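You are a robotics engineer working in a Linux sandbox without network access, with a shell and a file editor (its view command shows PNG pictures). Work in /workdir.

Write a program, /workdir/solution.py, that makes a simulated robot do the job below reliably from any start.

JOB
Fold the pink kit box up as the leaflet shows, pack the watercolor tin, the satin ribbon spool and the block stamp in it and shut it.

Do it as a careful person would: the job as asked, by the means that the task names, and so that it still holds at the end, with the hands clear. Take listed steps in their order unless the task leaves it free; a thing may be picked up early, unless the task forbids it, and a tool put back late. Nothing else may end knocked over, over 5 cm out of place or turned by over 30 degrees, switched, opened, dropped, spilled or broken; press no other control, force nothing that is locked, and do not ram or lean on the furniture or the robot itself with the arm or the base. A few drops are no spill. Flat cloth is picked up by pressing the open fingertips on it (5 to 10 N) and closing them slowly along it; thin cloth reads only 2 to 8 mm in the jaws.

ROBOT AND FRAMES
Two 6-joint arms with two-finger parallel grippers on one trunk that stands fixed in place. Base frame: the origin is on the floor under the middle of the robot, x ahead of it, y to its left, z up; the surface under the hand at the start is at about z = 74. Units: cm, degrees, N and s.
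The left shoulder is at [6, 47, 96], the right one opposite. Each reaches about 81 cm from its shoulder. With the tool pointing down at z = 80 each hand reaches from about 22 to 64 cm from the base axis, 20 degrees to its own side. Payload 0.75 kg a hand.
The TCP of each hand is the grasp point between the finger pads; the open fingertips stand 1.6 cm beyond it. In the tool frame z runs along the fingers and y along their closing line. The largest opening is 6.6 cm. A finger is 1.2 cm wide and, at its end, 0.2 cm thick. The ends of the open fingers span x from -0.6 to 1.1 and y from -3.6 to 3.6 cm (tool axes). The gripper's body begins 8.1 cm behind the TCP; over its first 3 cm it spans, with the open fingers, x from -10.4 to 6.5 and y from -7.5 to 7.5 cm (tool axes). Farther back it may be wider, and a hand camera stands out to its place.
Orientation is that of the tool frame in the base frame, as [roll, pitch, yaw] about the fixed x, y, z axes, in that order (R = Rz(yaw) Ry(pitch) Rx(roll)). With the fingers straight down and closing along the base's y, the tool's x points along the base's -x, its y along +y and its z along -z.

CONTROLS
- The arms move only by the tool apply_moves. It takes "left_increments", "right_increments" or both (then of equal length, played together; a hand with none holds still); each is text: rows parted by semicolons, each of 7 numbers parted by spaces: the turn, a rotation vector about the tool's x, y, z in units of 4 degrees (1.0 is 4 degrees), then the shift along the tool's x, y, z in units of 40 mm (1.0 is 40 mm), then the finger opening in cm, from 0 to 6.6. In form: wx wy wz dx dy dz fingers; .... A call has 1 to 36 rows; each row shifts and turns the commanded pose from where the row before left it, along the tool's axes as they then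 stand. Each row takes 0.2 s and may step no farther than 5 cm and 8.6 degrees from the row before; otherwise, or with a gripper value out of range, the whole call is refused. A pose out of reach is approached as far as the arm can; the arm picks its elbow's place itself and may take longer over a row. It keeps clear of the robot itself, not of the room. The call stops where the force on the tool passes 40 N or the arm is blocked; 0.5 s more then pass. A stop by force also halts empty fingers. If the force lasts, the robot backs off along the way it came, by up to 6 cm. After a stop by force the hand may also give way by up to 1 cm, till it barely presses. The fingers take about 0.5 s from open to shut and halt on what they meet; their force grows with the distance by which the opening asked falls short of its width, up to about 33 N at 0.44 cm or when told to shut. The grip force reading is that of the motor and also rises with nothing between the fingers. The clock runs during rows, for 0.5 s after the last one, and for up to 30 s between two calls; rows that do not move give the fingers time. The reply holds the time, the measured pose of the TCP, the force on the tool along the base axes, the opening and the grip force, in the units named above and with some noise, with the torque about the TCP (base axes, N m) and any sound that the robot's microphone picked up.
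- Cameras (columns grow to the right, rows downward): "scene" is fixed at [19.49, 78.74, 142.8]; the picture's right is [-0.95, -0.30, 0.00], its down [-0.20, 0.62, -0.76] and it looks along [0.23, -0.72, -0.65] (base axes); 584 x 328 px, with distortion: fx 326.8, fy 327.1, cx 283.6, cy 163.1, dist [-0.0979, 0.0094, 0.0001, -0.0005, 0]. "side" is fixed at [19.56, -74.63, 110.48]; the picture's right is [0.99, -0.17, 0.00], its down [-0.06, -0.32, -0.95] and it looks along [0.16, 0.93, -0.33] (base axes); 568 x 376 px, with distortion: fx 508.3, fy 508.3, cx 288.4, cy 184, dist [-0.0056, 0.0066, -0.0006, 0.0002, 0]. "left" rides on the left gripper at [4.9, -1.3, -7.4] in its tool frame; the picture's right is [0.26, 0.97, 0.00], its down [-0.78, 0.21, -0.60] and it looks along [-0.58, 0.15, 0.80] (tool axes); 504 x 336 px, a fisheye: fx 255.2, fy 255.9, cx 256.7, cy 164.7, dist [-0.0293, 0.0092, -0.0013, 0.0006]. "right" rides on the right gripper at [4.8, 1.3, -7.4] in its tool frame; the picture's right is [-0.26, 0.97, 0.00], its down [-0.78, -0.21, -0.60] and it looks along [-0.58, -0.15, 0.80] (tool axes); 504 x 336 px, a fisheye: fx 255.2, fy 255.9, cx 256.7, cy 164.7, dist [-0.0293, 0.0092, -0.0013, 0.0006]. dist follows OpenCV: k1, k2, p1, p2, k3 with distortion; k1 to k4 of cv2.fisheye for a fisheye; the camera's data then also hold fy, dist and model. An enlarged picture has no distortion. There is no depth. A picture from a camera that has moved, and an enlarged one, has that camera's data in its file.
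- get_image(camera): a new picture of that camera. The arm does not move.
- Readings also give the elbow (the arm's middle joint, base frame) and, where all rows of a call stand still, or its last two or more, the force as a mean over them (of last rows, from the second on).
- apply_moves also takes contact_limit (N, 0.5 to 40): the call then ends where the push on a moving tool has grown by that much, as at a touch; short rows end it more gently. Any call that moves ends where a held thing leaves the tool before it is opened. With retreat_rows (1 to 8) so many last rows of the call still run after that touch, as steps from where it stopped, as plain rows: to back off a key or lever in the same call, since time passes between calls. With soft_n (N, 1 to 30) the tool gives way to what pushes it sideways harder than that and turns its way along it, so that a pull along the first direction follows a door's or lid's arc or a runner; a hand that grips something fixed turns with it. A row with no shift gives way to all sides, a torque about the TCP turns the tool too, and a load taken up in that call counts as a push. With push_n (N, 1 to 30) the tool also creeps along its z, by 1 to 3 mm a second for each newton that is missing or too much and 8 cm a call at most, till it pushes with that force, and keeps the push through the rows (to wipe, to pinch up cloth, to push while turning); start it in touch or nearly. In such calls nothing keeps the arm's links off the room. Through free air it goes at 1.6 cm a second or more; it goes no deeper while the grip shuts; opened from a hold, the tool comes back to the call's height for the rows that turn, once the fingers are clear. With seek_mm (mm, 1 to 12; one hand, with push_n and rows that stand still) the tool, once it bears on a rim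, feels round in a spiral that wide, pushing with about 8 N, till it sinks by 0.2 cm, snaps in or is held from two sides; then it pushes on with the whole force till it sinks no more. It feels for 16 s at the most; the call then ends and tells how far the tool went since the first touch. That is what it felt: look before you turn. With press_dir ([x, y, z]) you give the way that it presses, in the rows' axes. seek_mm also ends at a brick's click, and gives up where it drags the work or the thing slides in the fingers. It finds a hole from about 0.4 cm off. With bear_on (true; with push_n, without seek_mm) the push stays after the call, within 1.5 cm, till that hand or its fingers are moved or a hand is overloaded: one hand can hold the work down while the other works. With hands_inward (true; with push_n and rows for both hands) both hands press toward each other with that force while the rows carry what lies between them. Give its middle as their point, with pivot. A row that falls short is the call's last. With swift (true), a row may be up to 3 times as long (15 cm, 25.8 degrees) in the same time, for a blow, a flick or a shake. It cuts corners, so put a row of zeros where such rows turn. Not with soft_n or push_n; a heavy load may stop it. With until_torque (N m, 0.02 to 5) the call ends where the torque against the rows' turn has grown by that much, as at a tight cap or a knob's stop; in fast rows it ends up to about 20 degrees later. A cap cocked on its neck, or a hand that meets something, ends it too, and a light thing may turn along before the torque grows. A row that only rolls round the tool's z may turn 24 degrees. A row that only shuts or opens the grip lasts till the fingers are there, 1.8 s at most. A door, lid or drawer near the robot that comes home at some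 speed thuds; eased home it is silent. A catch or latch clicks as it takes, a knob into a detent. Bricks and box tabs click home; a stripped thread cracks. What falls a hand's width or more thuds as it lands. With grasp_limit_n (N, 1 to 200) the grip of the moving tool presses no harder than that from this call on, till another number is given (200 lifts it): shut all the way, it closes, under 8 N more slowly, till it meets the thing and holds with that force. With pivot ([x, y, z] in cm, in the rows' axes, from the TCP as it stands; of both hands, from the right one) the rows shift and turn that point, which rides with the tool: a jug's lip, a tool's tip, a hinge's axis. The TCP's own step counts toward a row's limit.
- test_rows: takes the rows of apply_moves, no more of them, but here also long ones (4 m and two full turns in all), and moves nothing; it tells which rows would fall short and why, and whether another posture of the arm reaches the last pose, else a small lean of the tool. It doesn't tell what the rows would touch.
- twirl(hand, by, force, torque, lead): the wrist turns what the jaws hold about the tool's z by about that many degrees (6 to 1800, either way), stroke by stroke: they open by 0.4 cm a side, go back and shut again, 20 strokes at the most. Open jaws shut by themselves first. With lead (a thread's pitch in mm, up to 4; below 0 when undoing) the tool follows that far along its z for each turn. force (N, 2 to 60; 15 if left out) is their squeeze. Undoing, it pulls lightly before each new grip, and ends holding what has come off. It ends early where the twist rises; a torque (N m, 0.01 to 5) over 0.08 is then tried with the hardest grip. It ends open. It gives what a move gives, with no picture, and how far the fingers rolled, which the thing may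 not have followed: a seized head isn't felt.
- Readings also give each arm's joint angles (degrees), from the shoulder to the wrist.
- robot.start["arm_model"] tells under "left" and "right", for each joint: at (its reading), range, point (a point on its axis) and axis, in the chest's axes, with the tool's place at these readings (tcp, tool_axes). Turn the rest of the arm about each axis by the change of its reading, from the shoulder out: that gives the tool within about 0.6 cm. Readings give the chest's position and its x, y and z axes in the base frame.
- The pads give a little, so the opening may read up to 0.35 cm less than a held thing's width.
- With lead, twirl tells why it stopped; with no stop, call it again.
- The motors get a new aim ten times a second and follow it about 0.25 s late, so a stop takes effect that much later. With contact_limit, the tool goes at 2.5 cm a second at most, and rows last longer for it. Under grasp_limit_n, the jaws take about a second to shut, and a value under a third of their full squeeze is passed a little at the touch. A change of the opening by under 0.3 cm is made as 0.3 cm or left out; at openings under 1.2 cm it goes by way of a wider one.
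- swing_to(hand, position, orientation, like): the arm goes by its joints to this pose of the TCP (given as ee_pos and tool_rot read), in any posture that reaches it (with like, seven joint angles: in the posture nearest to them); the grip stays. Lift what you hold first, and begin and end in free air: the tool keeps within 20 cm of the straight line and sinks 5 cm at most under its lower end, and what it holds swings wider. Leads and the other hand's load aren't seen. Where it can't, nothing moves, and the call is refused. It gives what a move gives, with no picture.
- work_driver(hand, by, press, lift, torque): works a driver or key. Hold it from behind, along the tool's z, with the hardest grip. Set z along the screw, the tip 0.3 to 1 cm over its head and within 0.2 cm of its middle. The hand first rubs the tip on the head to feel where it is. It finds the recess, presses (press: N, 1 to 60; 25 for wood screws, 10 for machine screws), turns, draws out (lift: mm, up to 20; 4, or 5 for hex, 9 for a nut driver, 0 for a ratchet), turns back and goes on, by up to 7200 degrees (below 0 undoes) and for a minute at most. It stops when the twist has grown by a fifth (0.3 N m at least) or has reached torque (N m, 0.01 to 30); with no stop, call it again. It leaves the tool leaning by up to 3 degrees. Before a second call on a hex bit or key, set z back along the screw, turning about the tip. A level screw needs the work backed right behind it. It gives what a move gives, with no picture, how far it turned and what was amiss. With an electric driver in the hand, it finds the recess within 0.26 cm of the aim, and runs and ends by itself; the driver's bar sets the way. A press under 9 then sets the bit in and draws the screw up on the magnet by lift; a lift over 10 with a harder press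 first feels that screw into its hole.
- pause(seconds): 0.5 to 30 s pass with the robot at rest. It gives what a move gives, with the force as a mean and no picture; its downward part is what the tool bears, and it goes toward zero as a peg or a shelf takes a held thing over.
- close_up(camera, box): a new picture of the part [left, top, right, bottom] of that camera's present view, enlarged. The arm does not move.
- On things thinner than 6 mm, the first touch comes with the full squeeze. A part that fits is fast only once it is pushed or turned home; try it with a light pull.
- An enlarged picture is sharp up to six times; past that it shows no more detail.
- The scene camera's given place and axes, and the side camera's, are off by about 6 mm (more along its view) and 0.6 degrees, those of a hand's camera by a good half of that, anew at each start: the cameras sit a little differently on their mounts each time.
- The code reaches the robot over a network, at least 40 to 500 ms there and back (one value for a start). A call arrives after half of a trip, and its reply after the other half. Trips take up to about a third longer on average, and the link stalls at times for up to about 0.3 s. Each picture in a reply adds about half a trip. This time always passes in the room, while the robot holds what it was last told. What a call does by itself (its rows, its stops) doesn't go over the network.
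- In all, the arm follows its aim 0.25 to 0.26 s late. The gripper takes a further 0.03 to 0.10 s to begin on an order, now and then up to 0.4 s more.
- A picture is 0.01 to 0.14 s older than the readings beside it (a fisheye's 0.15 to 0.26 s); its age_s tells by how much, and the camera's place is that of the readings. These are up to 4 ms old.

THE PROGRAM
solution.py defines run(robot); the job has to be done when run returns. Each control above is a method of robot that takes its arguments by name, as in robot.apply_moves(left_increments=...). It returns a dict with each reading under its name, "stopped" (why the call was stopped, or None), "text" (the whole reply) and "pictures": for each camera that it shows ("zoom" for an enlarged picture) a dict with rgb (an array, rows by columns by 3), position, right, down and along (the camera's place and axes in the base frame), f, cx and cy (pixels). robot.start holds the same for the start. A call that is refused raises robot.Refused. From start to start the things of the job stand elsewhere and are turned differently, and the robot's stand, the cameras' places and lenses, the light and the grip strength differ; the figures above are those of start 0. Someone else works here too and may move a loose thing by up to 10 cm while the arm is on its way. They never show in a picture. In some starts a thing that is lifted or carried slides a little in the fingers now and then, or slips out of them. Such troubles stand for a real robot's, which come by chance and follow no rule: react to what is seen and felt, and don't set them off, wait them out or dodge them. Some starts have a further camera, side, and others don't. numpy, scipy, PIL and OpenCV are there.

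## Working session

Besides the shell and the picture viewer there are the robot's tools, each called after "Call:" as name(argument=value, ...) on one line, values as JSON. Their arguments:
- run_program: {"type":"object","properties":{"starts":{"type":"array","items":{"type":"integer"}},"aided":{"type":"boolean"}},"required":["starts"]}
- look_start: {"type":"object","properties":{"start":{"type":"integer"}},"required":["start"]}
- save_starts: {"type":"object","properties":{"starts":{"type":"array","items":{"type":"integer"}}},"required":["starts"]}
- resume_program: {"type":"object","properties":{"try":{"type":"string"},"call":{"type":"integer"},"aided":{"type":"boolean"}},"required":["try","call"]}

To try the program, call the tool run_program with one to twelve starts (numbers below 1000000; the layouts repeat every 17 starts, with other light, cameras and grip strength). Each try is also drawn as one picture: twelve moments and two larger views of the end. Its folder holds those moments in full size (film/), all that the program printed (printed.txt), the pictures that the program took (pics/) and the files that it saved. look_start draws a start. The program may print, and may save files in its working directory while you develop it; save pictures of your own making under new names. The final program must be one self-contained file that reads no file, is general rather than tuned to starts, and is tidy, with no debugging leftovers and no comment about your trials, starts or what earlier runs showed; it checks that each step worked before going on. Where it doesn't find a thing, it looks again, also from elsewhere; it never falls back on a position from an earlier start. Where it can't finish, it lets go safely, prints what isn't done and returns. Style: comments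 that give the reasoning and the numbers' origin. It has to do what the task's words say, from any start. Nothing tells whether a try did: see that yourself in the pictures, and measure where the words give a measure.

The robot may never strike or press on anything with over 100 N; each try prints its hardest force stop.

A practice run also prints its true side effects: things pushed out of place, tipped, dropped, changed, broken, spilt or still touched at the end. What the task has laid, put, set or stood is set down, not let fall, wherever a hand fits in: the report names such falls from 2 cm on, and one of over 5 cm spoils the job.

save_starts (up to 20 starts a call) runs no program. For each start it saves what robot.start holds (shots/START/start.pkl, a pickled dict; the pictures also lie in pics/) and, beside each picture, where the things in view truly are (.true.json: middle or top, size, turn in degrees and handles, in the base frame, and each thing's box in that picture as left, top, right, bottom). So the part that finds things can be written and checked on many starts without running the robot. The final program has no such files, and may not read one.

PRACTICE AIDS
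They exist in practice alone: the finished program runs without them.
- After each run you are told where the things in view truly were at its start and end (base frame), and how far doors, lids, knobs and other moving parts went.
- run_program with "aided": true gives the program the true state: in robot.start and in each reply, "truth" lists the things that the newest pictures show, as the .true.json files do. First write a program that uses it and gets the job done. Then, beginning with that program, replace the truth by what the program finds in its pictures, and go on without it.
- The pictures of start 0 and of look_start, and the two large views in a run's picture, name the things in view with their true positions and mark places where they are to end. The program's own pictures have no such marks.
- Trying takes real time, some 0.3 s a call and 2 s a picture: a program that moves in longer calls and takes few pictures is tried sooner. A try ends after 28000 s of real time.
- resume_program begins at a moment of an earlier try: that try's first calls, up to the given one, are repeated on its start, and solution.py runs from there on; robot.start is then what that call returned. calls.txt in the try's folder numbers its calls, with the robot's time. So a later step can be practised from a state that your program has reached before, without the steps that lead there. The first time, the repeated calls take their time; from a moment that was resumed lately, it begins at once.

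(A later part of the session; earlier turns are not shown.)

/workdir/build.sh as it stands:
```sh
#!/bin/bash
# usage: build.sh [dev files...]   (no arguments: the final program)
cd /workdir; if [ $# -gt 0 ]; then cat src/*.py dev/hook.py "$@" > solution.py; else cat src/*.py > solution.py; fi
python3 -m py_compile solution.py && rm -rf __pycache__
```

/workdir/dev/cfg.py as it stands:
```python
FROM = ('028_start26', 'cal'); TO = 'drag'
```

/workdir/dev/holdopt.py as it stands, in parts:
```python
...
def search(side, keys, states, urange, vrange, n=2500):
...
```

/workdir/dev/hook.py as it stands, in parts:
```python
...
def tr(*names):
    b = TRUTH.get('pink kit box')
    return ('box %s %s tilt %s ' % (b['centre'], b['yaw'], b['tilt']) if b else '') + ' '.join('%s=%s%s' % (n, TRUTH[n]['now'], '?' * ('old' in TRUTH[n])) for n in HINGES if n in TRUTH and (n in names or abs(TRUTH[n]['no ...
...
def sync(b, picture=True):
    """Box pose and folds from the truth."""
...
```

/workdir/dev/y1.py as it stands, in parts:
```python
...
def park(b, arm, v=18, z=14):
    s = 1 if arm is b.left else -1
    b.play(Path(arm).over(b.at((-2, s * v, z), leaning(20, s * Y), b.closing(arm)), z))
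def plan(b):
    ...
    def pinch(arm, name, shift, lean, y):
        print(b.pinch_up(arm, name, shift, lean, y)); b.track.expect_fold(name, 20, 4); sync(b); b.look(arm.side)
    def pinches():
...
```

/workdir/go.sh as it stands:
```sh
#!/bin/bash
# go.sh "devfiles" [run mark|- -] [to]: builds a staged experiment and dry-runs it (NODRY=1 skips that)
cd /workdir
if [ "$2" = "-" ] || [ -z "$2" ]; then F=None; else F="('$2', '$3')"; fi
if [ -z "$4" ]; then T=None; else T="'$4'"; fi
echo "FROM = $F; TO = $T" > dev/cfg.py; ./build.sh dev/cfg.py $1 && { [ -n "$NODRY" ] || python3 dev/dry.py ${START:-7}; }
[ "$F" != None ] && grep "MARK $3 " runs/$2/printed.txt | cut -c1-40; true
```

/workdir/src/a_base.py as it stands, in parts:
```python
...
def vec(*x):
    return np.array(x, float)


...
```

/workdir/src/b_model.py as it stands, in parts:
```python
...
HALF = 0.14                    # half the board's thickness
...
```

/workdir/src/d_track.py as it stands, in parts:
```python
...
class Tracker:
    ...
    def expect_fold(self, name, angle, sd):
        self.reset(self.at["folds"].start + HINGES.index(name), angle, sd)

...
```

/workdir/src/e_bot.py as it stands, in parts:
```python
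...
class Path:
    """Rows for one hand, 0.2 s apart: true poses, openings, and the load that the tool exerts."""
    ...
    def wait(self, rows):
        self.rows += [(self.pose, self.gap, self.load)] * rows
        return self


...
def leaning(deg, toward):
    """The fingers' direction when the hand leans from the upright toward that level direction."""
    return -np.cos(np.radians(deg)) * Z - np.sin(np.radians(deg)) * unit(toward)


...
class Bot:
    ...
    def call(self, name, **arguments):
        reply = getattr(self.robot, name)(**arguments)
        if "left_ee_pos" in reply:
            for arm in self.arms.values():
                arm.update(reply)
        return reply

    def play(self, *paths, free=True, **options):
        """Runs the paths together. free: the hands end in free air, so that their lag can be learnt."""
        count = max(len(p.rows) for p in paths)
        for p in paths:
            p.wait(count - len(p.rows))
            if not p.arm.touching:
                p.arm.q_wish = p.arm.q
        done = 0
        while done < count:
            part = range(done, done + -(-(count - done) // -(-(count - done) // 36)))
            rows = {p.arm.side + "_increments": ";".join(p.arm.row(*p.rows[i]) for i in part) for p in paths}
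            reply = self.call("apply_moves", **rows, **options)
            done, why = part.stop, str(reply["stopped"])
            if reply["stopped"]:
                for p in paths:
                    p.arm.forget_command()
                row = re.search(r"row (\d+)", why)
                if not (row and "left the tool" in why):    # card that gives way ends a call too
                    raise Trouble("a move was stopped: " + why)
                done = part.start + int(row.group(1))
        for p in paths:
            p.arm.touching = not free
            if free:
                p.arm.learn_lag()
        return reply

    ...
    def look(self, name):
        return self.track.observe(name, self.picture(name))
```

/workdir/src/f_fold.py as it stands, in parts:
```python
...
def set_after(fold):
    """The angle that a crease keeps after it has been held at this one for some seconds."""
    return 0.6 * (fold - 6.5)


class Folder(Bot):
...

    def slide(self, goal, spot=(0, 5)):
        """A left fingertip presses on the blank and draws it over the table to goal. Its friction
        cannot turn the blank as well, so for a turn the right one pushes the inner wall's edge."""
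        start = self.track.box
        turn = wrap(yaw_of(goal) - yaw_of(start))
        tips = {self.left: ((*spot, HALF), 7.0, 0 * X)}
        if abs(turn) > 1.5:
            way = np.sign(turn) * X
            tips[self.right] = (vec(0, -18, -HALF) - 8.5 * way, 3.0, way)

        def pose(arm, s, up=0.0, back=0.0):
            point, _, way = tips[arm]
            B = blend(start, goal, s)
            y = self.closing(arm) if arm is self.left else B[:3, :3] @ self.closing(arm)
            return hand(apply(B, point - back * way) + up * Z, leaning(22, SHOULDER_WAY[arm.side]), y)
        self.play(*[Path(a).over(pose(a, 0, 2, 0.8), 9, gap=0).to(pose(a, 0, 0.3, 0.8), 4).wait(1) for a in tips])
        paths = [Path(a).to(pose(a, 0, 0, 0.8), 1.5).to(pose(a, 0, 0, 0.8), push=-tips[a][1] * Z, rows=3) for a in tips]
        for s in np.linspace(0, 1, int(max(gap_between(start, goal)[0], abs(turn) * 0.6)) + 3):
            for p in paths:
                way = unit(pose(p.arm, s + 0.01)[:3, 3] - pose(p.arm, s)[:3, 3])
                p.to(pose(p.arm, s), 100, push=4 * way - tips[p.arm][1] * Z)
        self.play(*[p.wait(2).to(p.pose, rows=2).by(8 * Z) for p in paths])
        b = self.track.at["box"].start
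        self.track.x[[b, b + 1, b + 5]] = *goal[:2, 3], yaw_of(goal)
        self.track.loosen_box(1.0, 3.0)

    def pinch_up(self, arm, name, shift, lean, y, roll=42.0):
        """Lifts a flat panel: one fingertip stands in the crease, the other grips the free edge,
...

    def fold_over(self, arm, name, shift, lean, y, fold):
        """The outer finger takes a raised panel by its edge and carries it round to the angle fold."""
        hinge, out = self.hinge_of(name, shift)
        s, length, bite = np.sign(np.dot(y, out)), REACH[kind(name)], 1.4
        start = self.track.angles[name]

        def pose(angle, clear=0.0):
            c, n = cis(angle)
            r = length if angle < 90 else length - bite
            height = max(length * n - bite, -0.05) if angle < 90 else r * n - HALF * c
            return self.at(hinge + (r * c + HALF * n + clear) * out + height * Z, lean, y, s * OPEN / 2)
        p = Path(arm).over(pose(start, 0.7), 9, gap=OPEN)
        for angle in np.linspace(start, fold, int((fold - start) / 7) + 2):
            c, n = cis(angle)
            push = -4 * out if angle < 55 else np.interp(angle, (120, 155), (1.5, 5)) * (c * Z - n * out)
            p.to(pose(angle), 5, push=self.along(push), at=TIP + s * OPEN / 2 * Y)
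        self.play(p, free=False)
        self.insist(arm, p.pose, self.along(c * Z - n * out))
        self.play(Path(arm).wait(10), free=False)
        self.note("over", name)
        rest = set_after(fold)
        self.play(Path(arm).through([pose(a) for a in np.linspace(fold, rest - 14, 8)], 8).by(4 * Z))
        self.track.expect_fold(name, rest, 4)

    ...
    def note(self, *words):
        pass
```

Call:
resume_program(try="028_start26", call=12, aided=true)

```text
start 26: the program ran to its end; ended at 32 s after 12 calls; force stops 0; side effects: none; picture: runs/029_start26/film.png
truly, at the start (base frame, cm): pink kit box middle [38.5, 2.1, 74.1], turned -38.0 degrees; watercolor tin middle [35.9, -26.5, 74.8], turned -33.0 degrees; pink kit box inside top [38.6, 2.2, 74.3], turned -38.0 degrees; satin ribbon spool middle [51.9, -19.0, 74.8], turned -34.0 degrees; block stamp middle [49.0, -33.2, 74.8], turned 159.0 degrees; pink kit box left side middle [29.2, 9.5, 74.1], turned to -0.0 degrees (shut 90.0, open 0.0); pink kit box left front ear middle [22.9, 1.4, 74.1], turned to -0.0 degrees (shut 90.0, open 0.0); pink kit box front wall middle [31.8, -6.4, 74.1], turned to -0.0 degrees (shut 90.0, open 0.0); pink kit box right front ear middle [41.3, -13.3, 74.1], turned to -0.0 degrees (shut 90.0, open 0.0); pink kit box wall top middle [29.6, -9.1, 74.1], turned to -0.0 degrees (shut 90.0, open 0.0); pink kit box inner wall middle [27.4, -11.8, 74.1], turned to -0.0 degrees (shut 90.0, open 0.0); pink kit box left back ear middle [35.6, 17.5, 74.1], turned to 0.0 degrees (shut 90.0, open 0.0); pink kit box back wall middle [45.2, 10.6, 74.1], turned to -0.0 degrees (shut 90.0, open 0.0); pink kit box right side middle [47.7, -5.2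, 74.1], turned to -0.0 degrees (shut 90.0, open 0.0); pink kit box right back ear middle [54.1, 2.8, 74.1], turned to 0.0 degrees (shut 90.0, open 0.0); pink kit box left lid wing middle [43.6, 25.5, 74.1], turned to 0.0 degrees (shut 90.0, open 0.0)
truly, at the end (base frame, cm): pink kit box middle [37.9, 2.8, 74.2], turned -38.0 degrees; watercolor tin middle [35.9, -26.5, 74.8], turned -33.0 degrees; pink kit box inside top [38.0, 2.9, 74.3], turned -38.0 degrees; satin ribbon spool middle [51.9, -19.0, 74.8], turned -34.0 degrees; block stamp middle [49.0, -33.2, 74.8], turned 159.0 degrees; pink kit box back wall middle [44.6, 11.3, 74.2], turned to 0.0 degrees (shut 90.0, open 0.0); pink kit box left front ear middle [22.2, 2.1, 74.2], turned to 0.0 degrees (shut 90.0, open 0.0); pink kit box right back ear middle [53.5, 3.5, 74.2], turned to 0.0 degrees (shut 90.0, open 0.0); pink kit box right side middle [47.1, -4.6, 74.2], turned to 0.0 degrees (shut 90.0, open 0.0); pink kit box inner wall middle [26.8, -11.1, 74.2], turned to 0.0 degrees (shut 90.0, open 0.0); pink kit box wall top middle [29.0, -8.4, 74.2], turned to 0.0 degrees (shut 90.0, open 0.0); pink kit box front wall middle [31.1, -5.7, 74.2], turned to 0.0 degrees (shut 90.0, open 0.0); pink kit box left back ear middle [35.0, 18.2, 74.2], turned to 0.0 degrees (shut 90.0, open 0.0); pink kit box left side middle [28.6, 10.1, 74.2], turned to 0.0 degrees (shut 90.0, open 0.0); pink kit box lid middle [51.0, 19.3, 74.2], turned to -0.0 degrees (shut 90.0, open 0.0); pink kit box right lid wing middle [59.5, 13.1, 74.2], turned to 0.0 degrees (shut 90.0, open 0.0)
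truly, parts that move: pink kit box left side turns from 90 (shut) to 0 (open) degrees: -0 at the start, -0 to -0 on the way, 0 at the end; pink kit box left front ear turns from 90 (shut) to 0 (open) degrees: -0 at the start, -0 to -0 on the way, 0 at the end; pink kit box front wall turns from 90 (shut) to 0 (open) degrees: -0 at the start, -0 to -0 on the way, 0 at the end; pink kit box right front ear turns from 90 (shut) to 0 (open) degrees: -0 at the start, -0 to -0 on the way, 0 at the end; pink kit box wall top turns from 90 (shut) to 0 (open) degrees: -0 at the start, -0 to -0 on the way, 0 at the end; pink kit box inner wall turns from 90 (shut) to 0 (open) degrees: -0 at the start, -0 to -0 on the way, 0 at the end; pink kit box left back ear turns from 90 (shut) to 0 (open) degrees: 0 at the start, 0 to 0 on the way, 0 at the end; pink kit box back wall turns from 90 (shut) to 0 (open) degrees: -0 at the start, -0 to -0 on the way, 0 at the end
0: the arm would meet the robot's body; short by 1.0 cm and 0.0 degrees)", "left joints allow a turn about the tool's z of: [110.0, -230.0]", "right joints allow a turn about the tool's z of: [180.0, -170.0]"]
    left wish [41.6   6.02 74.76] is [41.42  5.82 76.69] [ 0.2 -1.4  4.2]
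    right wish [20.02 -6.22 74.44] is [20.13 -6.25 80.58] [0.8 1.4 4.5]
["right hand out of reach, approached as far as the arm can: row 1 (row 1: the arm would meet the robot's body; short by 3.9 cm and 2.0 degrees)", "left joints allow a turn about the tool's z of: [110.0, -240.0]", "right joints allow a turn about the tool's z of: [180.0, -170.0]"]
    left wish [40.12  8.66 74.46] is [41.61  6.1  74.47] [-2.3  1.8  3. ]
    right wish [ 25.83 -11.26  74.17] is [20.13 -6.51 79.54] [1.2 2.  5. ]
["left joints allow a turn about the tool's z of: [110.0, -230.0]", "right joints allow a turn about the tool's z of: [210.0, -140.0]"]
    left wish [39.   10.   82.46] is [41.41  6.63 82.58] [ 0.9 -0.7 -6.3]
    right wish [ 30.5  -13.    82.18] is [24.98 -7.73 85.86] [-0.3  0.6 -7.2]
box [37.9, 2.8, 74.2] -38.0 tilt 0 
["right hand out of reach, approached as far as the arm can: row 10 (row 10: the arm would meet the robot's body; short by 0.4 cm and 0.0 degrees)", "left joints allow a turn about the tool's z of: [110.0, -230.0]", "right joints allow a turn about the tool's z of: [170.0, -180.0]"]
    left wish [41.    6.71 74.76] is [41.94  5.78 74.43] [ 1.2 -1.   6. ]
    right wish [19.43 -5.55 74.44] is [19.29 -3.69 81.14] [0.9 1.  4.9]
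["right hand out of reach, approached as far as the arm can: row 1 (row 1: the arm would meet the robot's body; short by 4.9 cm and 7.0 degrees)", "left joints allow a turn about the tool's z of: [110.0, -240.0]", "right joints allow a turn about the tool's z of: [170.0, -180.0]"]
    left wish [39.88  8.94 74.46] is [42.86  5.13 77.22] [ 8.4 -8.7 -5.4]
    right wish [ 25.59 -10.99  74.17] is [19.3  -3.71 81.1 ] [0.2 1.3 4.1]
["right hand out of reach, approached as far as the arm can: row 1 (row 1: the arm would meet the robot's body; short by 0.5 cm and 1.0 degrees)", "left joints allow a turn about the tool's z of: [110.0, -240.0]", "right joints allow a turn about the tool's z of: [170.0, -180.0]"]
    left wish [39.   10.   82.46] is [42.79  5.27 77.15] [ 9.9 -9.  -6.4]
    right wish [ 30.5  -13.    82.18] is [19.29 -3.73 81.08] [1.9 0.3 4.3]
box [37.9, 2.8, 74.2] -38.0 tilt 0 
MARK drag call 24 t=30.5 box [37.9, 2.8, 74.2] -38.0 tilt 0
```

```bash
cd /workdir
python3 - <<'EOF'
s = open('src/e_bot.py').read()
s = s.replace('''            done, why = part.stop, str(reply["stopped"])
            if reply["stopped"]:''', '''            short = re.search(".*out of reach.*", reply["text"])
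            done, why = part.stop, short.group() if short else reply["stopped"]
            if why:''')
open('src/e_bot.py','w').write(s)
s = open('src/f_fold.py').read()
s = s.replace("def slide(self, goal, spot=(0, 5)):", "def slide(self, goal):").replace("pushes the inner wall's edge.", "pushes a front ear's end.")
s = s.replace('''        tips = {self.left: ((*spot, HALF), 7.0, 0 * X)}
        if abs(turn) > 1.5:
            way = np.sign(turn) * X
            tips[self.right] = (vec(0, -18, -HALF) - 8.5 * way, 3.0, way)
''', '''        s = np.sign(turn) * (abs(turn) > 1.5)
        tips = {self.left: (vec(-5 * s, 5, HALF), 7.0, 0 * Y)}
        if s:
            tips[self.right] = (vec(11.5 * s, -13.7, -HALF), 3.0, Y)
''')
s = s.replace("def fold_over(self, arm, name, shift, lean, y, fold):", "def fold_over(self, arm, name, shift, lean, y, fold, hold=15):").replace("self.play(Path(arm).wait(10), free=False)\n        self.note(\"over\"", "self.play(Path(arm).wait(hold), free=False)\n        self.note(\"over\"")
open('src/f_fold.py','w').write(s)
EOF
cat > dev/y2.py <<'EOF'
_plan = plan
def plan(b):
    L, R = b.left, b.right
    def creep():
        park(b, R, 20); print(b.pinch_up(L, 'sideL', 3, leaning(8, Y), X)); b.track.expect_fold('sideL', 20, 4); sync(b); b.look('left')
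        b.hold(R, (0, -5.5), 27)
        for hold in (10, 40, 150):
            sync(b); b.fold_over(L, 'sideL', 4, leaning(22, Y), X, 120, hold); sync(b); print('hold', hold, tr())
        b.call('pause', seconds=30); sync(b); print('later', tr())
    return _plan(b)[:2] + [('creep', creep)]
EOF
NODRY=1 ./go.sh "dev/y1.py dev/y2.py"
```

```text
(no output)
```

Call:
run_program(starts=[26,29,24], aided=true)

```text
start 26: the program crashed; ended at 64 s after 32 calls; force stops 0; side effects: none; picture: runs/030_start26/film.png
truly, at the start (base frame, cm): pink kit box middle [38.5, 2.1, 74.1], turned -38.0 degrees; watercolor tin middle [35.9, -26.5, 74.8], turned -33.0 degrees; pink kit box inside top [38.6, 2.2, 74.3], turned -38.0 degrees; satin ribbon spool middle [51.9, -19.0, 74.8], turned -34.0 degrees; block stamp middle [49.0, -33.2, 74.8], turned 159.0 degrees; pink kit box left side middle [29.2, 9.5, 74.1], turned to -0.0 degrees (shut 90.0, open 0.0); pink kit box left front ear middle [22.9, 1.4, 74.1], turned to -0.0 degrees (shut 90.0, open 0.0); pink kit box front wall middle [31.8, -6.4, 74.1], turned to -0.0 degrees (shut 90.0, open 0.0); pink kit box right front ear middle [41.3, -13.3, 74.1], turned to -0.0 degrees (shut 90.0, open 0.0); pink kit box wall top middle [29.6, -9.1, 74.1], turned to -0.0 degrees (shut 90.0, open 0.0); pink kit box inner wall middle [27.4, -11.8, 74.1], turned to -0.0 degrees (shut 90.0, open 0.0); pink kit box left back ear middle [35.6, 17.5, 74.1], turned to 0.0 degrees (shut 90.0, open 0.0); pink kit box back wall middle [45.2, 10.6, 74.1], turned to -0.0 degrees (shut 90.0, open 0.0); pink kit box right side middle [47.7, -5.2, 74.1], turned to -0.0 degrees (shut 90.0, open 0.0); pink kit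 box right back ear middle [54.1, 2.8, 74.1], turned to 0.0 degrees (shut 90.0, open 0.0); pink kit box left lid wing middle [43.6, 25.5, 74.1], turned to 0.0 degrees (shut 90.0, open 0.0)
truly, at the end (base frame, cm): pink kit box middle [35.7, 3.6, 74.2], turned -33.0 degrees; watercolor tin middle [35.9, -26.5, 74.8], turned -33.0 degrees; pink kit box inside top [35.8, 3.7, 74.3], turned -33.0 degrees; satin ribbon spool middle [51.9, -19.0, 74.8], turned -34.0 degrees; block stamp middle [49.0, -33.2, 74.8], turned 159.0 degrees; pink kit box left side middle [26.0, 9.9, 75.1], turned to 18.0 degrees (shut 90.0, open 0.0); pink kit box left back ear middle [31.5, 18.5, 75.1], turned to 0.0 degrees (shut 90.0, open 0.0); pink kit box left front ear middle [20.4, 1.3, 75.1], turned to 0.0 degrees (shut 90.0, open 0.0); pink kit box back wall middle [41.6, 12.6, 74.2], turned to 0.0 degrees (shut 90.0, open 0.0); pink kit box inner wall middle [26.1, -11.4, 74.2], turned to -0.0 degrees (shut 90.0, open 0.0); pink kit box wall top middle [28.0, -8.5, 74.2], turned to 0.0 degrees (shut 90.0, open 0.0); pink kit box front wall middle [29.9, -5.5, 74.2], turned to 0.1 degrees (shut 90.0, open 0.0); pink kit box left lid wing middle [38.5, 27.3, 74.2], turned to 0.0 degrees (shut 90.0, open 0.0); pink kit box lid middle [47.2, 21.3, 74.2], turned to -0.1 degrees (shut 90.0, open 0.0); pink kit box right front ear middle [40.1, -11.5, 74.2], turned to 0.1 degrees (shut 90.0, open 0.0); pink kit box right side middle [45.7, -2.9, 74.2], turned to 0.0 degrees (shut 90.0, open 0.0)
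truly, parts that move: pink kit box left side turns from 90 (shut) to 0 (open) degrees: -0 at the start, -0 to 41.1 on the way, 18 at the end; pink kit box left front ear turns from 90 (shut) to 0 (open) degrees: -0 at the start, -0 to -0 on the way, 0 at the end; pink kit box front wall turns from 90 (shut) to 0 (open) degrees: -0 at the start, -0 to 0.1 on the way, 0.1 at the end; pink kit box right front ear turns from 90 (shut) to 0 (open) degrees: -0 at the start, -0 to 0.1 on the way, 0.1 at the end; pink kit box wall top turns from 90 (shut) to 0 (open) degrees: -0 at the start, -0 to -0 on the way, 0 at the end; pink kit box inner wall turns from 90 (shut) to 0 (open) degrees: -0 at the start, -0 to -0 on the way, -0 at the end; pink kit box left back ear turns from 90 (shut) to 0 (open) degrees: 0 at the start, 0 to 0 on the way, 0 at the end; pink kit box back wall turns from 90 (shut) to 0 (open) degrees: -0 at the start, -0 to 0.1 on the way, 0 at the end
MARK cal call 12 t=15.9 box [38.5, 2.1, 74.1] -38.0 tilt 0 
box [35.0, 2.5, 74.2] -37.0 tilt 0 
box [35.5, 3.7, 74.2] -34.0 tilt 0 
MARK drag call 24 t=44.1 box [35.5, 3.7, 74.2] -34.0 tilt 0 
   pinch sideL 5.9 box [35.7, 3.6, 74.1] -33.0 tilt 0 sideL=41.1
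True
Traceback (most recent call last):
  File "solution.py", line 1084, in run
    stages(b, plan(b), FROM and FROM[1], TO)
    ~~~~~~^^^^^^^^^^^^^^^^^^^^^^^^^^^^^^^^^^
  File "solution.py", line 1026, in stages
    f(); mark(b, n)
    ~^^
  File "solution.py", line 1090, in creep
    b.hold(R, (0, -5.5), 27)
    ~~~~~~^^^^^^^^^^^^^^^^^^
  File "solution.py", line 790, in hold
    self.play(Path(arm).over(shifted(pose, 2 * Z), 9, gap=0).to(shifted(pose, 0.3 * Z), 4).wait(1))
    ~~~~~~~~~^^^^^^^^^^^^^^^^^^^^^^^^^^^^^^^^^^^^^^^^^^^^^^^^^^^^^^^^^^^^^^^^^^^^^^^^^^^^^^^^^^^^^^
  File "solution.py", line 718, in play
    rows = {p.arm.side + "_increments": ";".join(p.arm.row(*p.rows[i]) for i in part) for p in paths}
                                        ~~~~~~~~^^^^^^^^^^^^^^^^^^^^^^^^^^^^^^^^^^^^^
  File "solution.py", line 718, in <genexpr>
    rows = {p.arm.side + "_increments": ";".join(p.arm.row(*p.rows[i]) for i in part) for p in paths}
                                                 ~~~~~~~~~^^^^^^^^^^^^
  File "solution.py", line 419, in row
    raise Trouble("the %s hand cannot reach %s" % (self.side, np.round(pose[:3, 3], 1)))
<run_path>.Trouble: the right hand cannot reach [31.8 -2.3 84.5]

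start 29: the program ran to its end; ended at 164 s after 60 calls; force stops 0; side effects: kit box is still touched; picture: runs/030_start29/film.png
truly, at the start (base frame, cm): pink kit box middle [39.3, 3.6, 74.1], turned 22.0 degrees; watercolor tin middle [32.8, -27.0, 74.8], turned -84.0 degrees; pink kit box inside top [39.2, 3.8, 74.3], turned 22.0 degrees; satin ribbon spool middle [48.8, -31.2, 74.8], turned -88.0 degrees; block stamp middle [56.1, -22.3, 74.8], turned -140.0 degrees; pink kit box left side middle [28.3, -0.9, 74.1], turned to -0.0 degrees (shut 90.0, open 0.0); pink kit box back wall middle [35.1, 13.6, 74.1], turned to -0.0 degrees (shut 90.0, open 0.0); pink kit box left back ear middle [24.4, 8.6, 74.1], turned to 0.0 degrees (shut 90.0, open 0.0); pink kit box front wall middle [43.4, -6.4, 74.1], turned to -0.0 degrees (shut 90.0, open 0.0); pink kit box left front ear middle [32.3, -10.4, 74.1], turned to -0.0 degrees (shut 90.0, open 0.0); pink kit box right side middle [50.2, 8.1, 74.1], turned to -0.0 degrees (shut 90.0, open 0.0); pink kit box wall top middle [44.7, -9.6, 74.1], turned to -0.0 degrees (shut 90.0, open 0.0); pink kit box right back ear middle [46.3, 17.6, 74.1], turned to 0.0 degrees (shut 90.0, open 0.0); pink kit box inner wall middle [46.0, -12.8, 74.1], turned to -0.0 degrees (shut 90.0, open 0.0); pink kit box right front ear middle [54.1, -1.4, 74.1], turned to -0.0 degrees (shut 90.0, open 0.0); pink kit box lid middle [31.2, 23.1, 74.1], turned to -0.0 degrees (shut 90.0, open 0.0)
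truly, at the end (base frame, cm): pink kit box middle [38.9, 4.0, 74.1], turned 8.0 degrees; watercolor tin middle [32.8, -27.0, 74.8], turned -84.0 degrees; pink kit box inside top [38.9, 4.2, 74.3], turned 8.0 degrees; satin ribbon spool middle [48.8, -31.2, 74.8], turned -88.0 degrees; block stamp middle [56.1, -22.3, 74.8], turned -140.0 degrees; pink kit box front wall middle [40.5, -6.7, 74.2], turned to 0.1 degrees (shut 90.0, open 0.0); pink kit box wall top middle [41.0, -10.2, 74.2], turned to 0.0 degrees (shut 90.0, open 0.0); pink kit box left side middle [29.3, 2.6, 77.1], turned to 70.0 degrees (shut 90.0, open 0.0); pink kit box left back ear middle [27.9, 12.8, 77.1], turned to 0.0 degrees (shut 90.0, open 0.0); pink kit box left front ear middle [30.8, -7.6, 77.1], turned to 0.1 degrees (shut 90.0, open 0.0); pink kit box inner wall middle [41.5, -13.6, 74.2], turned to 0.0 degrees (shut 90.0, open 0.0); pink kit box right front ear middle [52.1, -4.5, 74.2], turned to 0.0 degrees (shut 90.0, open 0.0); pink kit box right side middle [50.6, 5.7, 74.2], turned to 0.0 degrees (shut 90.0, open 0.0); pink kit box back wall middle [37.4, 14.7, 74.1], turned to -0.0 degrees (shut 90.0, open 0.0); pink kit box left lid wing middle [25.4, 23.7, 74.2], turned to 0.0 degrees (shut 90.0, open 0.0); pink kit box right back ear middle [49.2, 15.8, 74.2], turned to 0.0 degrees (shut 90.0, open 0.0)
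truly, parts that move: pink kit box left side turns from 90 (shut) to 0 (open) degrees: -0 at the start, -0 to 120.3 on the way, 70 at the end; pink kit box back wall turns from 90 (shut) to 0 (open) degrees: -0 at the start, -0 to 0.1 on the way, -0 at the end; pink kit box left back ear turns from 90 (shut) to 0 (open) degrees: 0 at the start, 0 to 0 on the way, 0 at the end; pink kit box front wall turns from 90 (shut) to 0 (open) degrees: -0 at the start, -0 to 0.1 on the way, 0.1 at the end; pink kit box left front ear turns from 90 (shut) to 0 (open) degrees: -0 at the start, -0 to 0.1 on the way, 0.1 at the end; pink kit box right side turns from 90 (shut) to 0 (open) degrees: -0 at the start, -0 to -0 on the way, 0 at the end; pink kit box wall top turns from 90 (shut) to 0 (open) degrees: -0 at the start, -0 to -0 on the way, 0 at the end; pink kit box right back ear turns from 90 (shut) to 0 (open) degrees: 0 at the start, 0 to 0 on the way, 0 at the end
MARK cal call 12 t=15.0 box [39.3, 3.6, 74.1] 22.0 tilt 0 
box [40.8, 3.9, 74.2] 16.0 tilt 0 
box [38.8, 4.1, 74.2] 7.0 tilt 0 
MARK drag call 22 t=35.0 box [38.8, 4.1, 74.2] 7.0 tilt 0 
   pinch sideL 5.9 box [38.9, 4.0, 74.1] 9.0 tilt 0 sideL=41.6
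True
   insist 0.24 
   insist -0.1 
   over sideL box [38.9, 4.0, 74.1] 8.0 tilt 0 sideL=120.3
hold 10 box [38.9, 4.0, 74.1] 8.0 tilt 0 sideL=67.1
   insist -0.03 
   over sideL box [38.9, 4.0, 74.1] 8.0 tilt 0 sideL=119.7
hold 40 box [38.9, 4.0, 74.1] 8.0 tilt 0 sideL=70.0
   insist 0.08 
   over sideL box [38.9, 4.0, 74.1] 8.0 tilt 0 sideL=119.5
hold 150 box [38.9, 4.0, 74.1] 8.0 tilt 0 sideL=70.0
later box [38.9, 4.0, 74.1] 8.0 tilt 0 sideL=70.0
MARK creep call 60 t=164.2 box [38.9, 4.0, 74.1] 8.0 tilt 0 sideL=70.0

start 24: the program ran to its end; ended at 170 s after 59 calls; force stops 0; side effects: kit box is still touched; picture: runs/030_start24/film.png
truly, at the start (base frame, cm): pink kit box middle [41.5, 5.9, 74.1], turned 18.0 degrees; watercolor tin middle [62.1, -23.8, 74.8], turned 171.0 degrees; pink kit box inside top [41.4, 6.0, 74.3], turned 18.0 degrees; satin ribbon spool middle [41.2, -23.2, 74.8], turned 92.0 degrees; block stamp middle [38.3, -32.3, 74.8], turned -90.0 degrees; pink kit box left side middle [30.2, 2.2, 74.1], turned to -0.0 degrees (shut 90.0, open 0.0); pink kit box left front ear middle [33.4, -7.6, 74.1], turned to -0.0 degrees (shut 90.0, open 0.0); pink kit box front wall middle [44.8, -4.4, 74.1], turned to -0.0 degrees (shut 90.0, open 0.0); pink kit box left back ear middle [27.1, 12.0, 74.1], turned to 0.0 degrees (shut 90.0, open 0.0); pink kit box wall top middle [45.9, -7.8, 74.1], turned to -0.0 degrees (shut 90.0, open 0.0); pink kit box back wall middle [38.1, 16.2, 74.1], turned to -0.0 degrees (shut 90.0, open 0.0); pink kit box inner wall middle [47.0, -11.0, 74.1], turned to -0.0 degrees (shut 90.0, open 0.0); pink kit box right side middle [52.7, 9.5, 74.1], turned to -0.0 degrees (shut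 90.0, open 0.0); pink kit box right front ear middle [55.9, -0.3, 74.1], turned to -0.0 degrees (shut 90.0, open 0.0); pink kit box right back ear middle [49.5, 19.3, 74.1], turned to 0.0 degrees (shut 90.0, open 0.0); pink kit box left lid wing middle [24.8, 23.0, 74.1], turned to 0.0 degrees (shut 90.0, open 0.0)
truly, at the end (base frame, cm): pink kit box middle [39.8, 4.8, 74.1], turned 3.0 degrees; watercolor tin middle [62.1, -23.8, 74.8], turned 171.0 degrees; pink kit box inside top [39.8, 5.0, 74.3], turned 3.0 degrees; satin ribbon spool middle [41.2, -23.2, 74.8], turned 92.0 degrees; block stamp middle [38.3, -32.3, 74.8], turned -90.0 degrees; pink kit box front wall middle [40.3, -6.0, 74.2], turned to 0.0 degrees (shut 90.0, open 0.0); pink kit box wall top middle [40.5, -9.5, 74.2], turned to -0.0 degrees (shut 90.0, open 0.0); pink kit box left side middle [30.2, 4.3, 77.2], turned to 71.8 degrees (shut 90.0, open 0.0); pink kit box left back ear middle [29.7, 14.6, 77.1], turned to 0.1 degrees (shut 90.0, open 0.0); pink kit box left front ear middle [30.7, -5.9, 77.1], turned to 0.2 degrees (shut 90.0, open 0.0); pink kit box inner wall middle [40.7, -13.0, 74.2], turned to -0.0 degrees (shut 90.0, open 0.0); pink kit box right front ear middle [52.1, -4.9, 74.2], turned to 0.0 degrees (shut 90.0, open 0.0); pink kit box right side middle [51.6, 5.3, 74.2], turned to 0.0 degrees (shut 90.0, open 0.0); pink kit box back wall middle [39.3, 15.6, 74.1], turned to -0.0 degrees (shut 90.0, open 0.0); pink kit box left lid wing middle [28.3, 25.7, 74.2], turned to 0.0 degrees (shut 90.0, open 0.0); pink kit box right back ear middle [51.1, 15.6, 74.2], turned to 0.0 degrees (shut 90.0, open 0.0)
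truly, parts that move: pink kit box left side turns from 90 (shut) to 0 (open) degrees: -0 at the start, -0 to 121.9 on the way, 71.8 at the end; pink kit box left front ear turns from 90 (shut) to 0 (open) degrees: -0 at the start, -0 to 0.2 on the way, 0.2 at the end; pink kit box front wall turns from 90 (shut) to 0 (open) degrees: -0 at the start, -0 to -0 on the way, 0 at the end; pink kit box left back ear turns from 90 (shut) to 0 (open) degrees: 0 at the start, 0 to 0.1 on the way, 0.1 at the end; pink kit box wall top turns from 90 (shut) to 0 (open) degrees: -0 at the start, -0 to -0 on the way, -0 at the end; pink kit box back wall turns from 90 (shut) to 0 (open) degrees: -0 at the start, -0 to 0.1 on the way, -0 at the end; pink kit box inner wall turns from 90 (shut) to 0 (open) degrees: -0 at the start, -0 to -0 on the way, -0 at the end; pink kit box right side turns from 90 (shut) to 0 (open) degrees: -0 at the start, -0 to -0 on the way, 0 at the end
MARK cal call 12 t=16.9 box [41.5, 5.9, 74.1] 18.0 tilt 0 
box [39.5, 4.3, 74.2] 7.0 tilt 0 
box [39.4, 5.2, 74.2] 3.0 tilt 0 
MARK drag call 22 t=36.6 box [39.4, 5.2, 74.2] 3.0 tilt 0 
   pinch sideL 5.88 box [39.7, 5.0, 74.1] 4.0 tilt 0 sideL=40.9
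True
   insist 0.08 
   over sideL box [39.9, 4.9, 74.1] 3.0 tilt 0 sideL=117.9
hold 10 box [39.9, 4.9, 74.1] 3.0 tilt 0 sideL=65.4
   insist -0.09 
   over sideL box [39.9, 4.9, 74.1] 3.0 tilt 0 sideL=121.5
hold 40 box [39.9, 4.9, 74.1] 3.0 tilt 0 sideL=71.4
   insist 0.0 
   over sideL box [39.9, 4.8, 74.1] 3.0 tilt 0 sideL=121.9
hold 150 box [39.9, 4.8, 74.1] 3.0 tilt 0 sideL=71.8
later box [39.8, 4.8, 74.1] 3.0 tilt 0 sideL=71.8
MARK creep call 59 t=169.7 box [39.8, 4.8, 74.1] 3.0 tilt 0 sideL=71.8
```

```bash
cd /workdir
python3 - <<'EOF'
s = open('src/f_fold.py').read()
s = s.replace("pushes a front ear's end.", "pushes the inner wall's edge.")
s = s.replace('''        tips = {self.left: (vec(-5 * s, 5, HALF), 7.0, 0 * Y)}
        if s:
            tips[self.right] = (vec(11.5 * s, -13.7, -HALF), 3.0, Y)
''', '''        tips = {self.left: (vec(0, 5, HALF), 7.0, 0 * Y)}
        if s:
            tips[self.right] = (vec(-8.5 * s, -18, -HALF), 3.0, s * X)
''')
s = s.replace("fold, hold=15):", "fold, hold=35):").replace("return 0.6 * (fold - 6.5)", "return 0.585 * fold")
open('src/f_fold.py','w').write(s)
s = open('dev/y1.py').read()
s = s.replace("""        print(b.pinch_up(arm, name, shift, lean, y)); b.track.expect_fold(name, 20, 4); sync(b); b.look(arm.side)""",
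"""        for _ in range(3):
            ok = b.pinch_up(arm, name, shift, lean, y); b.track.expect_fold(name, 20, 4); sync(b); b.look(arm.side)
            if ok or 'DRY' in globals(): break""").replace("X, 156)", "X, 157)")
open('dev/y1.py','w').write(s)
EOF
NODRY=1 ./go.sh dev/y1.py
```

```text
(no output)
```

Call:
run_program(starts=[29,24], aided=true)

```text
start 29: the program crashed; ended at 88 s after 53 calls; force stops 0; side effects: none; picture: runs/031_start29/film.png
truly, at the start (base frame, cm): pink kit box middle [39.3, 3.6, 74.1], turned 22.0 degrees; watercolor tin middle [32.8, -27.0, 74.8], turned -84.0 degrees; pink kit box inside top [39.2, 3.8, 74.3], turned 22.0 degrees; satin ribbon spool middle [48.8, -31.2, 74.8], turned -88.0 degrees; block stamp middle [56.1, -22.3, 74.8], turned -140.0 degrees; pink kit box left side middle [28.3, -0.9, 74.1], turned to -0.0 degrees (shut 90.0, open 0.0); pink kit box back wall middle [35.1, 13.6, 74.1], turned to -0.0 degrees (shut 90.0, open 0.0); pink kit box left back ear middle [24.4, 8.6, 74.1], turned to 0.0 degrees (shut 90.0, open 0.0); pink kit box front wall middle [43.4, -6.4, 74.1], turned to -0.0 degrees (shut 90.0, open 0.0); pink kit box left front ear middle [32.3, -10.4, 74.1], turned to -0.0 degrees (shut 90.0, open 0.0); pink kit box right side middle [50.2, 8.1, 74.1], turned to -0.0 degrees (shut 90.0, open 0.0); pink kit box wall top middle [44.7, -9.6, 74.1], turned to -0.0 degrees (shut 90.0, open 0.0); pink kit box right back ear middle [46.3, 17.6, 74.1], turned to 0.0 degrees (shut 90.0, open 0.0); pink kit box inner wall middle [46.0, -12.8, 74.1], turned to -0.0 degrees (shut 90.0, open 0.0); pink kit box right front ear middle [54.1, -1.4, 74.1], turned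 to -0.0 degrees (shut 90.0, open 0.0); pink kit box lid middle [31.2, 23.1, 74.1], turned to -0.0 degrees (shut 90.0, open 0.0)
truly, at the end (base frame, cm): pink kit box middle [37.0, 5.7, 74.2], turned 2.0 degrees; watercolor tin middle [32.8, -27.0, 74.8], turned -84.0 degrees; pink kit box inside top [37.0, 5.9, 74.3], turned 2.0 degrees; satin ribbon spool middle [48.8, -31.2, 74.8], turned -88.0 degrees; block stamp middle [56.1, -22.3, 74.8], turned -140.0 degrees; pink kit box left side middle [25.2, 5.3, 74.2], turned to 0.0 degrees (shut 90.0, open 0.0); pink kit box left back ear middle [24.8, 15.6, 74.2], turned to 0.0 degrees (shut 90.0, open 0.0); pink kit box left front ear middle [25.5, -4.9, 74.2], turned to 0.0 degrees (shut 90.0, open 0.0); pink kit box back wall middle [36.6, 16.6, 74.2], turned to 0.0 degrees (shut 90.0, open 0.0); pink kit box inner wall middle [37.6, -12.0, 74.2], turned to 0.0 degrees (shut 90.0, open 0.0); pink kit box wall top middle [37.5, -8.6, 74.2], turned to 0.0 degrees (shut 90.0, open 0.0); pink kit box front wall middle [37.4, -5.1, 74.2], turned to 0.0 degrees (shut 90.0, open 0.0); pink kit box left lid wing middle [25.7, 26.8, 74.2], turned to 0.0 degrees (shut 90.0, open 0.0); pink kit box lid middle [36.3, 26.9, 74.1], turned to -0.0 degrees (shut 90.0, open 0.0); pink kit box right front ear middle [49.0, -4.1, 75.1], turned to 0.0 degrees (shut 90.0, open 0.0); pink kit box right side middle [48.7, 6.1, 75.1], turned to 17.3 degrees (shut 90.0, open 0.0)
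truly, parts that move: pink kit box left side turns from 90 (shut) to 0 (open) degrees: -0 at the start, -0 to -0 on the way, 0 at the end; pink kit box back wall turns from 90 (shut) to 0 (open) degrees: -0 at the start, -0 to -0 on the way, 0 at the end; pink kit box left back ear turns from 90 (shut) to 0 (open) degrees: 0 at the start, 0 to 0 on the way, 0 at the end; pink kit box front wall turns from 90 (shut) to 0 (open) degrees: -0 at the start, -0 to -0 on the way, 0 at the end; pink kit box left front ear turns from 90 (shut) to 0 (open) degrees: -0 at the start, -0 to -0 on the way, 0 at the end; pink kit box right side turns from 90 (shut) to 0 (open) degrees: -0 at the start, -0 to 40.3 on the way, 17.3 at the end; pink kit box wall top turns from 90 (shut) to 0 (open) degrees: -0 at the start, -0 to -0 on the way, 0 at the end; pink kit box right back ear turns from 90 (shut) to 0 (open) degrees: 0 at the start, 0 to 0.2 on the way, 0.2 at the end
MARK cal call 12 t=15.0 box [39.3, 3.6, 74.1] 22.0 tilt 0 
box [38.6, 5.2, 74.2] 0.0 tilt 0 
MARK drag call 17 t=26.1 box [38.6, 5.2, 74.2] 0.0 tilt 0 
   pinch sideR 5.44 box [38.0, 5.5, 74.1] 0.0 tilt 0 
   pinch sideR 5.47 box [37.5, 5.7, 74.1] 1.0 tilt 0 
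   pinch sideR 5.72 box [37.0, 5.7, 74.1] 2.0 tilt 0 sideR=40.3
Traceback (most recent call last):
  File "solution.py", line 1086, in run
    stages(b, plan(b), FROM and FROM[1], TO)
    ~~~~~~^^^^^^^^^^^^^^^^^^^^^^^^^^^^^^^^^^
  File "solution.py", line 1026, in stages
    f(); mark(b, n)
    ~^^
  File "solution.py", line 1067, in pinches
    park(b, R, 20); pinch(L, 'sideR', 3, leaning(8, Y), X); pinch(L, 'sideL', 3, leaning(8, Y), X)
                                                            ~~~~~^^^^^^^^^^^^^^^^^^^^^^^^^^^^^^^^^
  File "solution.py", line 1064, in pinch
    ok = b.pinch_up(arm, name, shift, lean, y); b.track.expect_fold(name, 20, 4); sync(b); b.look(arm.side)
  File "solution.py", line 856, in pinch_up
    self.play(p.wait(12), free=False)
    ~~~~~~~~~^^^^^^^^^^^^^^^^^^^^^^^^
  File "solution.py", line 727, in play
    raise Trouble("a move was stopped: " + why)
<run_path>.Trouble: a move was stopped: left hand out of reach, approached as far as the arm can: row 3 (row 3: the arm would meet the robot's body; short by 0.5 cm and 1.0 degrees)

start 24: the program ran to its end; ended at 260 s after 107 calls; force stops 0; side effects: kit box is still touched; picture: runs/031_start24/film.png
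truly, at the start (base frame, cm): pink kit box middle [41.5, 5.9, 74.1], turned 18.0 degrees; watercolor tin middle [62.1, -23.8, 74.8], turned 171.0 degrees; pink kit box inside top [41.4, 6.0, 74.3], turned 18.0 degrees; satin ribbon spool middle [41.2, -23.2, 74.8], turned 92.0 degrees; block stamp middle [38.3, -32.3, 74.8], turned -90.0 degrees; pink kit box left side middle [30.2, 2.2, 74.1], turned to -0.0 degrees (shut 90.0, open 0.0); pink kit box left front ear middle [33.4, -7.6, 74.1], turned to -0.0 degrees (shut 90.0, open 0.0); pink kit box front wall middle [44.8, -4.4, 74.1], turned to -0.0 degrees (shut 90.0, open 0.0); pink kit box left back ear middle [27.1, 12.0, 74.1], turned to 0.0 degrees (shut 90.0, open 0.0); pink kit box wall top middle [45.9, -7.8, 74.1], turned to -0.0 degrees (shut 90.0, open 0.0); pink kit box back wall middle [38.1, 16.2, 74.1], turned to -0.0 degrees (shut 90.0, open 0.0); pink kit box inner wall middle [47.0, -11.0, 74.1], turned to -0.0 degrees (shut 90.0, open 0.0); pink kit box right side middle [52.7, 9.5, 74.1], turned to -0.0 degrees (shut 90.0, open 0.0); pink kit box right front ear middle [55.9, -0.3, 74.1], turned to -0.0 degrees (shut 90.0, open 0.0); pink kit box right back ear middle [49.5, 19.3, 74.1], turned to 0.0 degrees (shut 90.0, open 0.0); pink kit box left lid wing middle [24.8, 23.0, 74.1], turned to 0.0 degrees (shut 90.0, open 0.0)
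truly, at the end (base frame, cm): pink kit box middle [38.8, 5.1, 74.1], turned 3.0 degrees; watercolor tin middle [62.1, -23.8, 74.8], turned 171.0 degrees; pink kit box inside top [38.8, 5.3, 74.3], turned 3.0 degrees; satin ribbon spool middle [41.2, -23.2, 74.8], turned 92.0 degrees; block stamp middle [38.3, -32.3, 74.8], turned -90.0 degrees; pink kit box inner wall middle [39.4, -3.9, 81.2], turned to 74.0 degrees (shut 90.0, open 0.0); pink kit box back wall middle [38.2, 15.9, 74.1], turned to 0.0 degrees (shut 90.0, open 0.0); pink kit box wall top middle [39.5, -6.5, 79.4], turned to 25.7 degrees (shut 90.0, open 0.0); pink kit box front wall middle [39.4, -4.5, 76.6], turned to 51.7 degrees (shut 90.0, open 0.0); pink kit box right front ear middle [45.0, -2.0, 77.3], turned to 87.0 degrees (shut 90.0, open 0.0); pink kit box left front ear middle [33.5, -2.6, 77.4], turned to 88.7 degrees (shut 90.0, open 0.0); pink kit box left side middle [30.1, 4.6, 77.3], turned to 88.7 degrees (shut 90.0, open 0.0); pink kit box left back ear middle [27.6, 14.0, 77.3], turned to -41.4 degrees (shut 90.0, open 0.0); pink kit box right side middle [47.5, 5.6, 77.3], turned to 89.1 degrees (shut 90.0, open 0.0); pink kit box right back ear middle [49.0, 15.2, 77.3], turned to -43.3 degrees (shut 90.0, open 0.0); pink kit box lid middle [37.6, 26.2, 74.1], turned to -0.0 degrees (shut 90.0, open 0.0)
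truly, parts that move: pink kit box left side turns from 90 (shut) to 0 (open) degrees: -0 at the start, -0 to 159.9 on the way, 88.7 at the end; pink kit box left front ear turns from 90 (shut) to 0 (open) degrees: -0 at the start, -74.2 to 154.3 on the way, 88.7 at the end; pink kit box front wall turns from 90 (shut) to 0 (open) degrees: -0 at the start, -0.1 to 90.5 on the way, 51.7 at the end; pink kit box left back ear turns from 90 (shut) to 0 (open) degrees: 0 at the start, -74.2 to 0 on the way, -41.4 at the end; pink kit box wall top turns from 90 (shut) to 0 (open) degrees: -0 at the start, -0.4 to 55.1 on the way, 25.7 at the end; pink kit box back wall turns from 90 (shut) to 0 (open) degrees: -0 at the start, -0 to -0 on the way, 0 at the end; pink kit box inner wall turns from 90 (shut) to 0 (open) degrees: -0 at the start, -0 to 132.9 on the way, 74 at the end; pink kit box right side turns from 90 (shut) to 0 (open) degrees: -0 at the start, -0 to 160.9 on the way, 89.1 at the end
x [38.7, 5.2, 74.2] 3.0 tilt 0 sideL=16.0? sideR=18.2? inner=18.2
   insist 1.0 
   insist 0.57 
   insist 0.23 
   insist -0.44 
   over sideR box [38.5, 5.2, 74.1] 4.0 tilt 0 sideL=16.0 sideR=160.9 frontearR=-77.3 backearR=-76.8 inner=18.2
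   insist 0.79 
   insist -0.11 
   over sideL box [38.6, 5.2, 74.1] 4.0 tilt 0 sideL=159.9 frontearL=-74.2 backearL=-74.2 sideR=95.5 frontearR=-43.6 backearR=-43.4 inner=18.2
MARK sides call 75 t=163.2 box [38.6, 5.2, 74.2] 4.0 tilt 0 sideL=94.6? frontearL=-41.5 backearL=-41.4 sideR=95.5? frontearR=-43.6 backearR=-43.4 inner=18.2
   ear frontearR 2.25 box [38.8, 5.1, 74.1] 4.0 tilt 0 sideL=94.6 frontearL=-41.5? backearL=-41.4 sideR=87.3 frontearR=150.7 backearR=-43.3 inner=18.2
   ear frontearL 2.19 box [38.8, 5.1, 74.1] 3.0 tilt 0 sideL=91.5 frontearL=154.3 backearL=-41.4 sideR=88.6 frontearR=87.0 backearR=-43.3 inner=18.2
MARK ears call 91 t=220.6 box [38.8, 5.1, 74.1] 3.0 tilt 0 sideL=87.9 frontearL=89.2 backearL=-41.4 sideR=88.6 frontearR=87.0 backearR=-43.3 inner=18.2
   raised front box [38.8, 5.1, 74.1] 3.0 tilt 0 sideL=87.9 frontearL=89.2 backearL=-41.4 sideR=88.6 frontearR=88.8 backearR=-43.3 front=79.6 rim=8.0 inner=31.7
MARK front call 96 t=238.2 box [38.8, 5.1, 74.1] 3.0 tilt 0 sideL=87.9 frontearL=89.2 backearL=-41.4 sideR=88.6 frontearR=87.0 backearR=-43.3 front=42.4 rim=1.4 inner=20.1
   at 4.23 0.52  0 sideL=87.9 frontearL=89.4 backearL=-41.4 sideR=88.5 frontearR=89.4 backearR=-43.3 front=87.2 rim=17.9 inner=113.5
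   at 3.09 0.35  0 sideL=88.0 frontearL=89.6 backearL=-41.4 sideR=88.5 frontearR=89.6 backearR=-43.3 front=89.8 rim=16.4 inner=130.8
   at 2.52 0.63  0 sideL=88.2 frontearL=89.9 backearL=-41.4 sideR=88.6 frontearR=90.0 backearR=-43.3 front=90.4 rim=19.9 inner=132.9
   at 1.83 0.8  0 sideL=88.4 frontearL=89.9 backearL=-41.4 sideR=88.8 frontearR=89.9 backearR=-43.3 front=90.4 rim=32.9 inner=129.5
   at 1.29 0.87  0 sideL=88.7 frontearL=89.9 backearL=-41.4 sideR=88.9 frontearR=90.0 backearR=-43.3 front=90.4 rim=46.5 inner=125.1
   at 0.96 1.02  0 sideL=88.7 frontearL=90.0 backearL=-41.4 sideR=89.0 frontearR=90.0 backearR=-43.3 front=90.5 rim=54.1 inner=123.0
   squeezed front 0.96 box [38.8, 5.1, 74.1] 3.0 tilt 0 sideL=88.7 frontearL=90.0 backearL=-41.4 sideR=89.0 frontearR=90.0 backearR=-43.3 front=90.5 rim=55.1 inner=122.6
MARK roll call 107 t=259.4 box [38.8, 5.1, 74.1] 3.0 tilt 0 sideL=88.7 frontearL=88.7 backearL=-41.4 sideR=89.1 frontearR=87.0 backearR=-43.3 front=51.7 rim=25.7 inner=74.0
```

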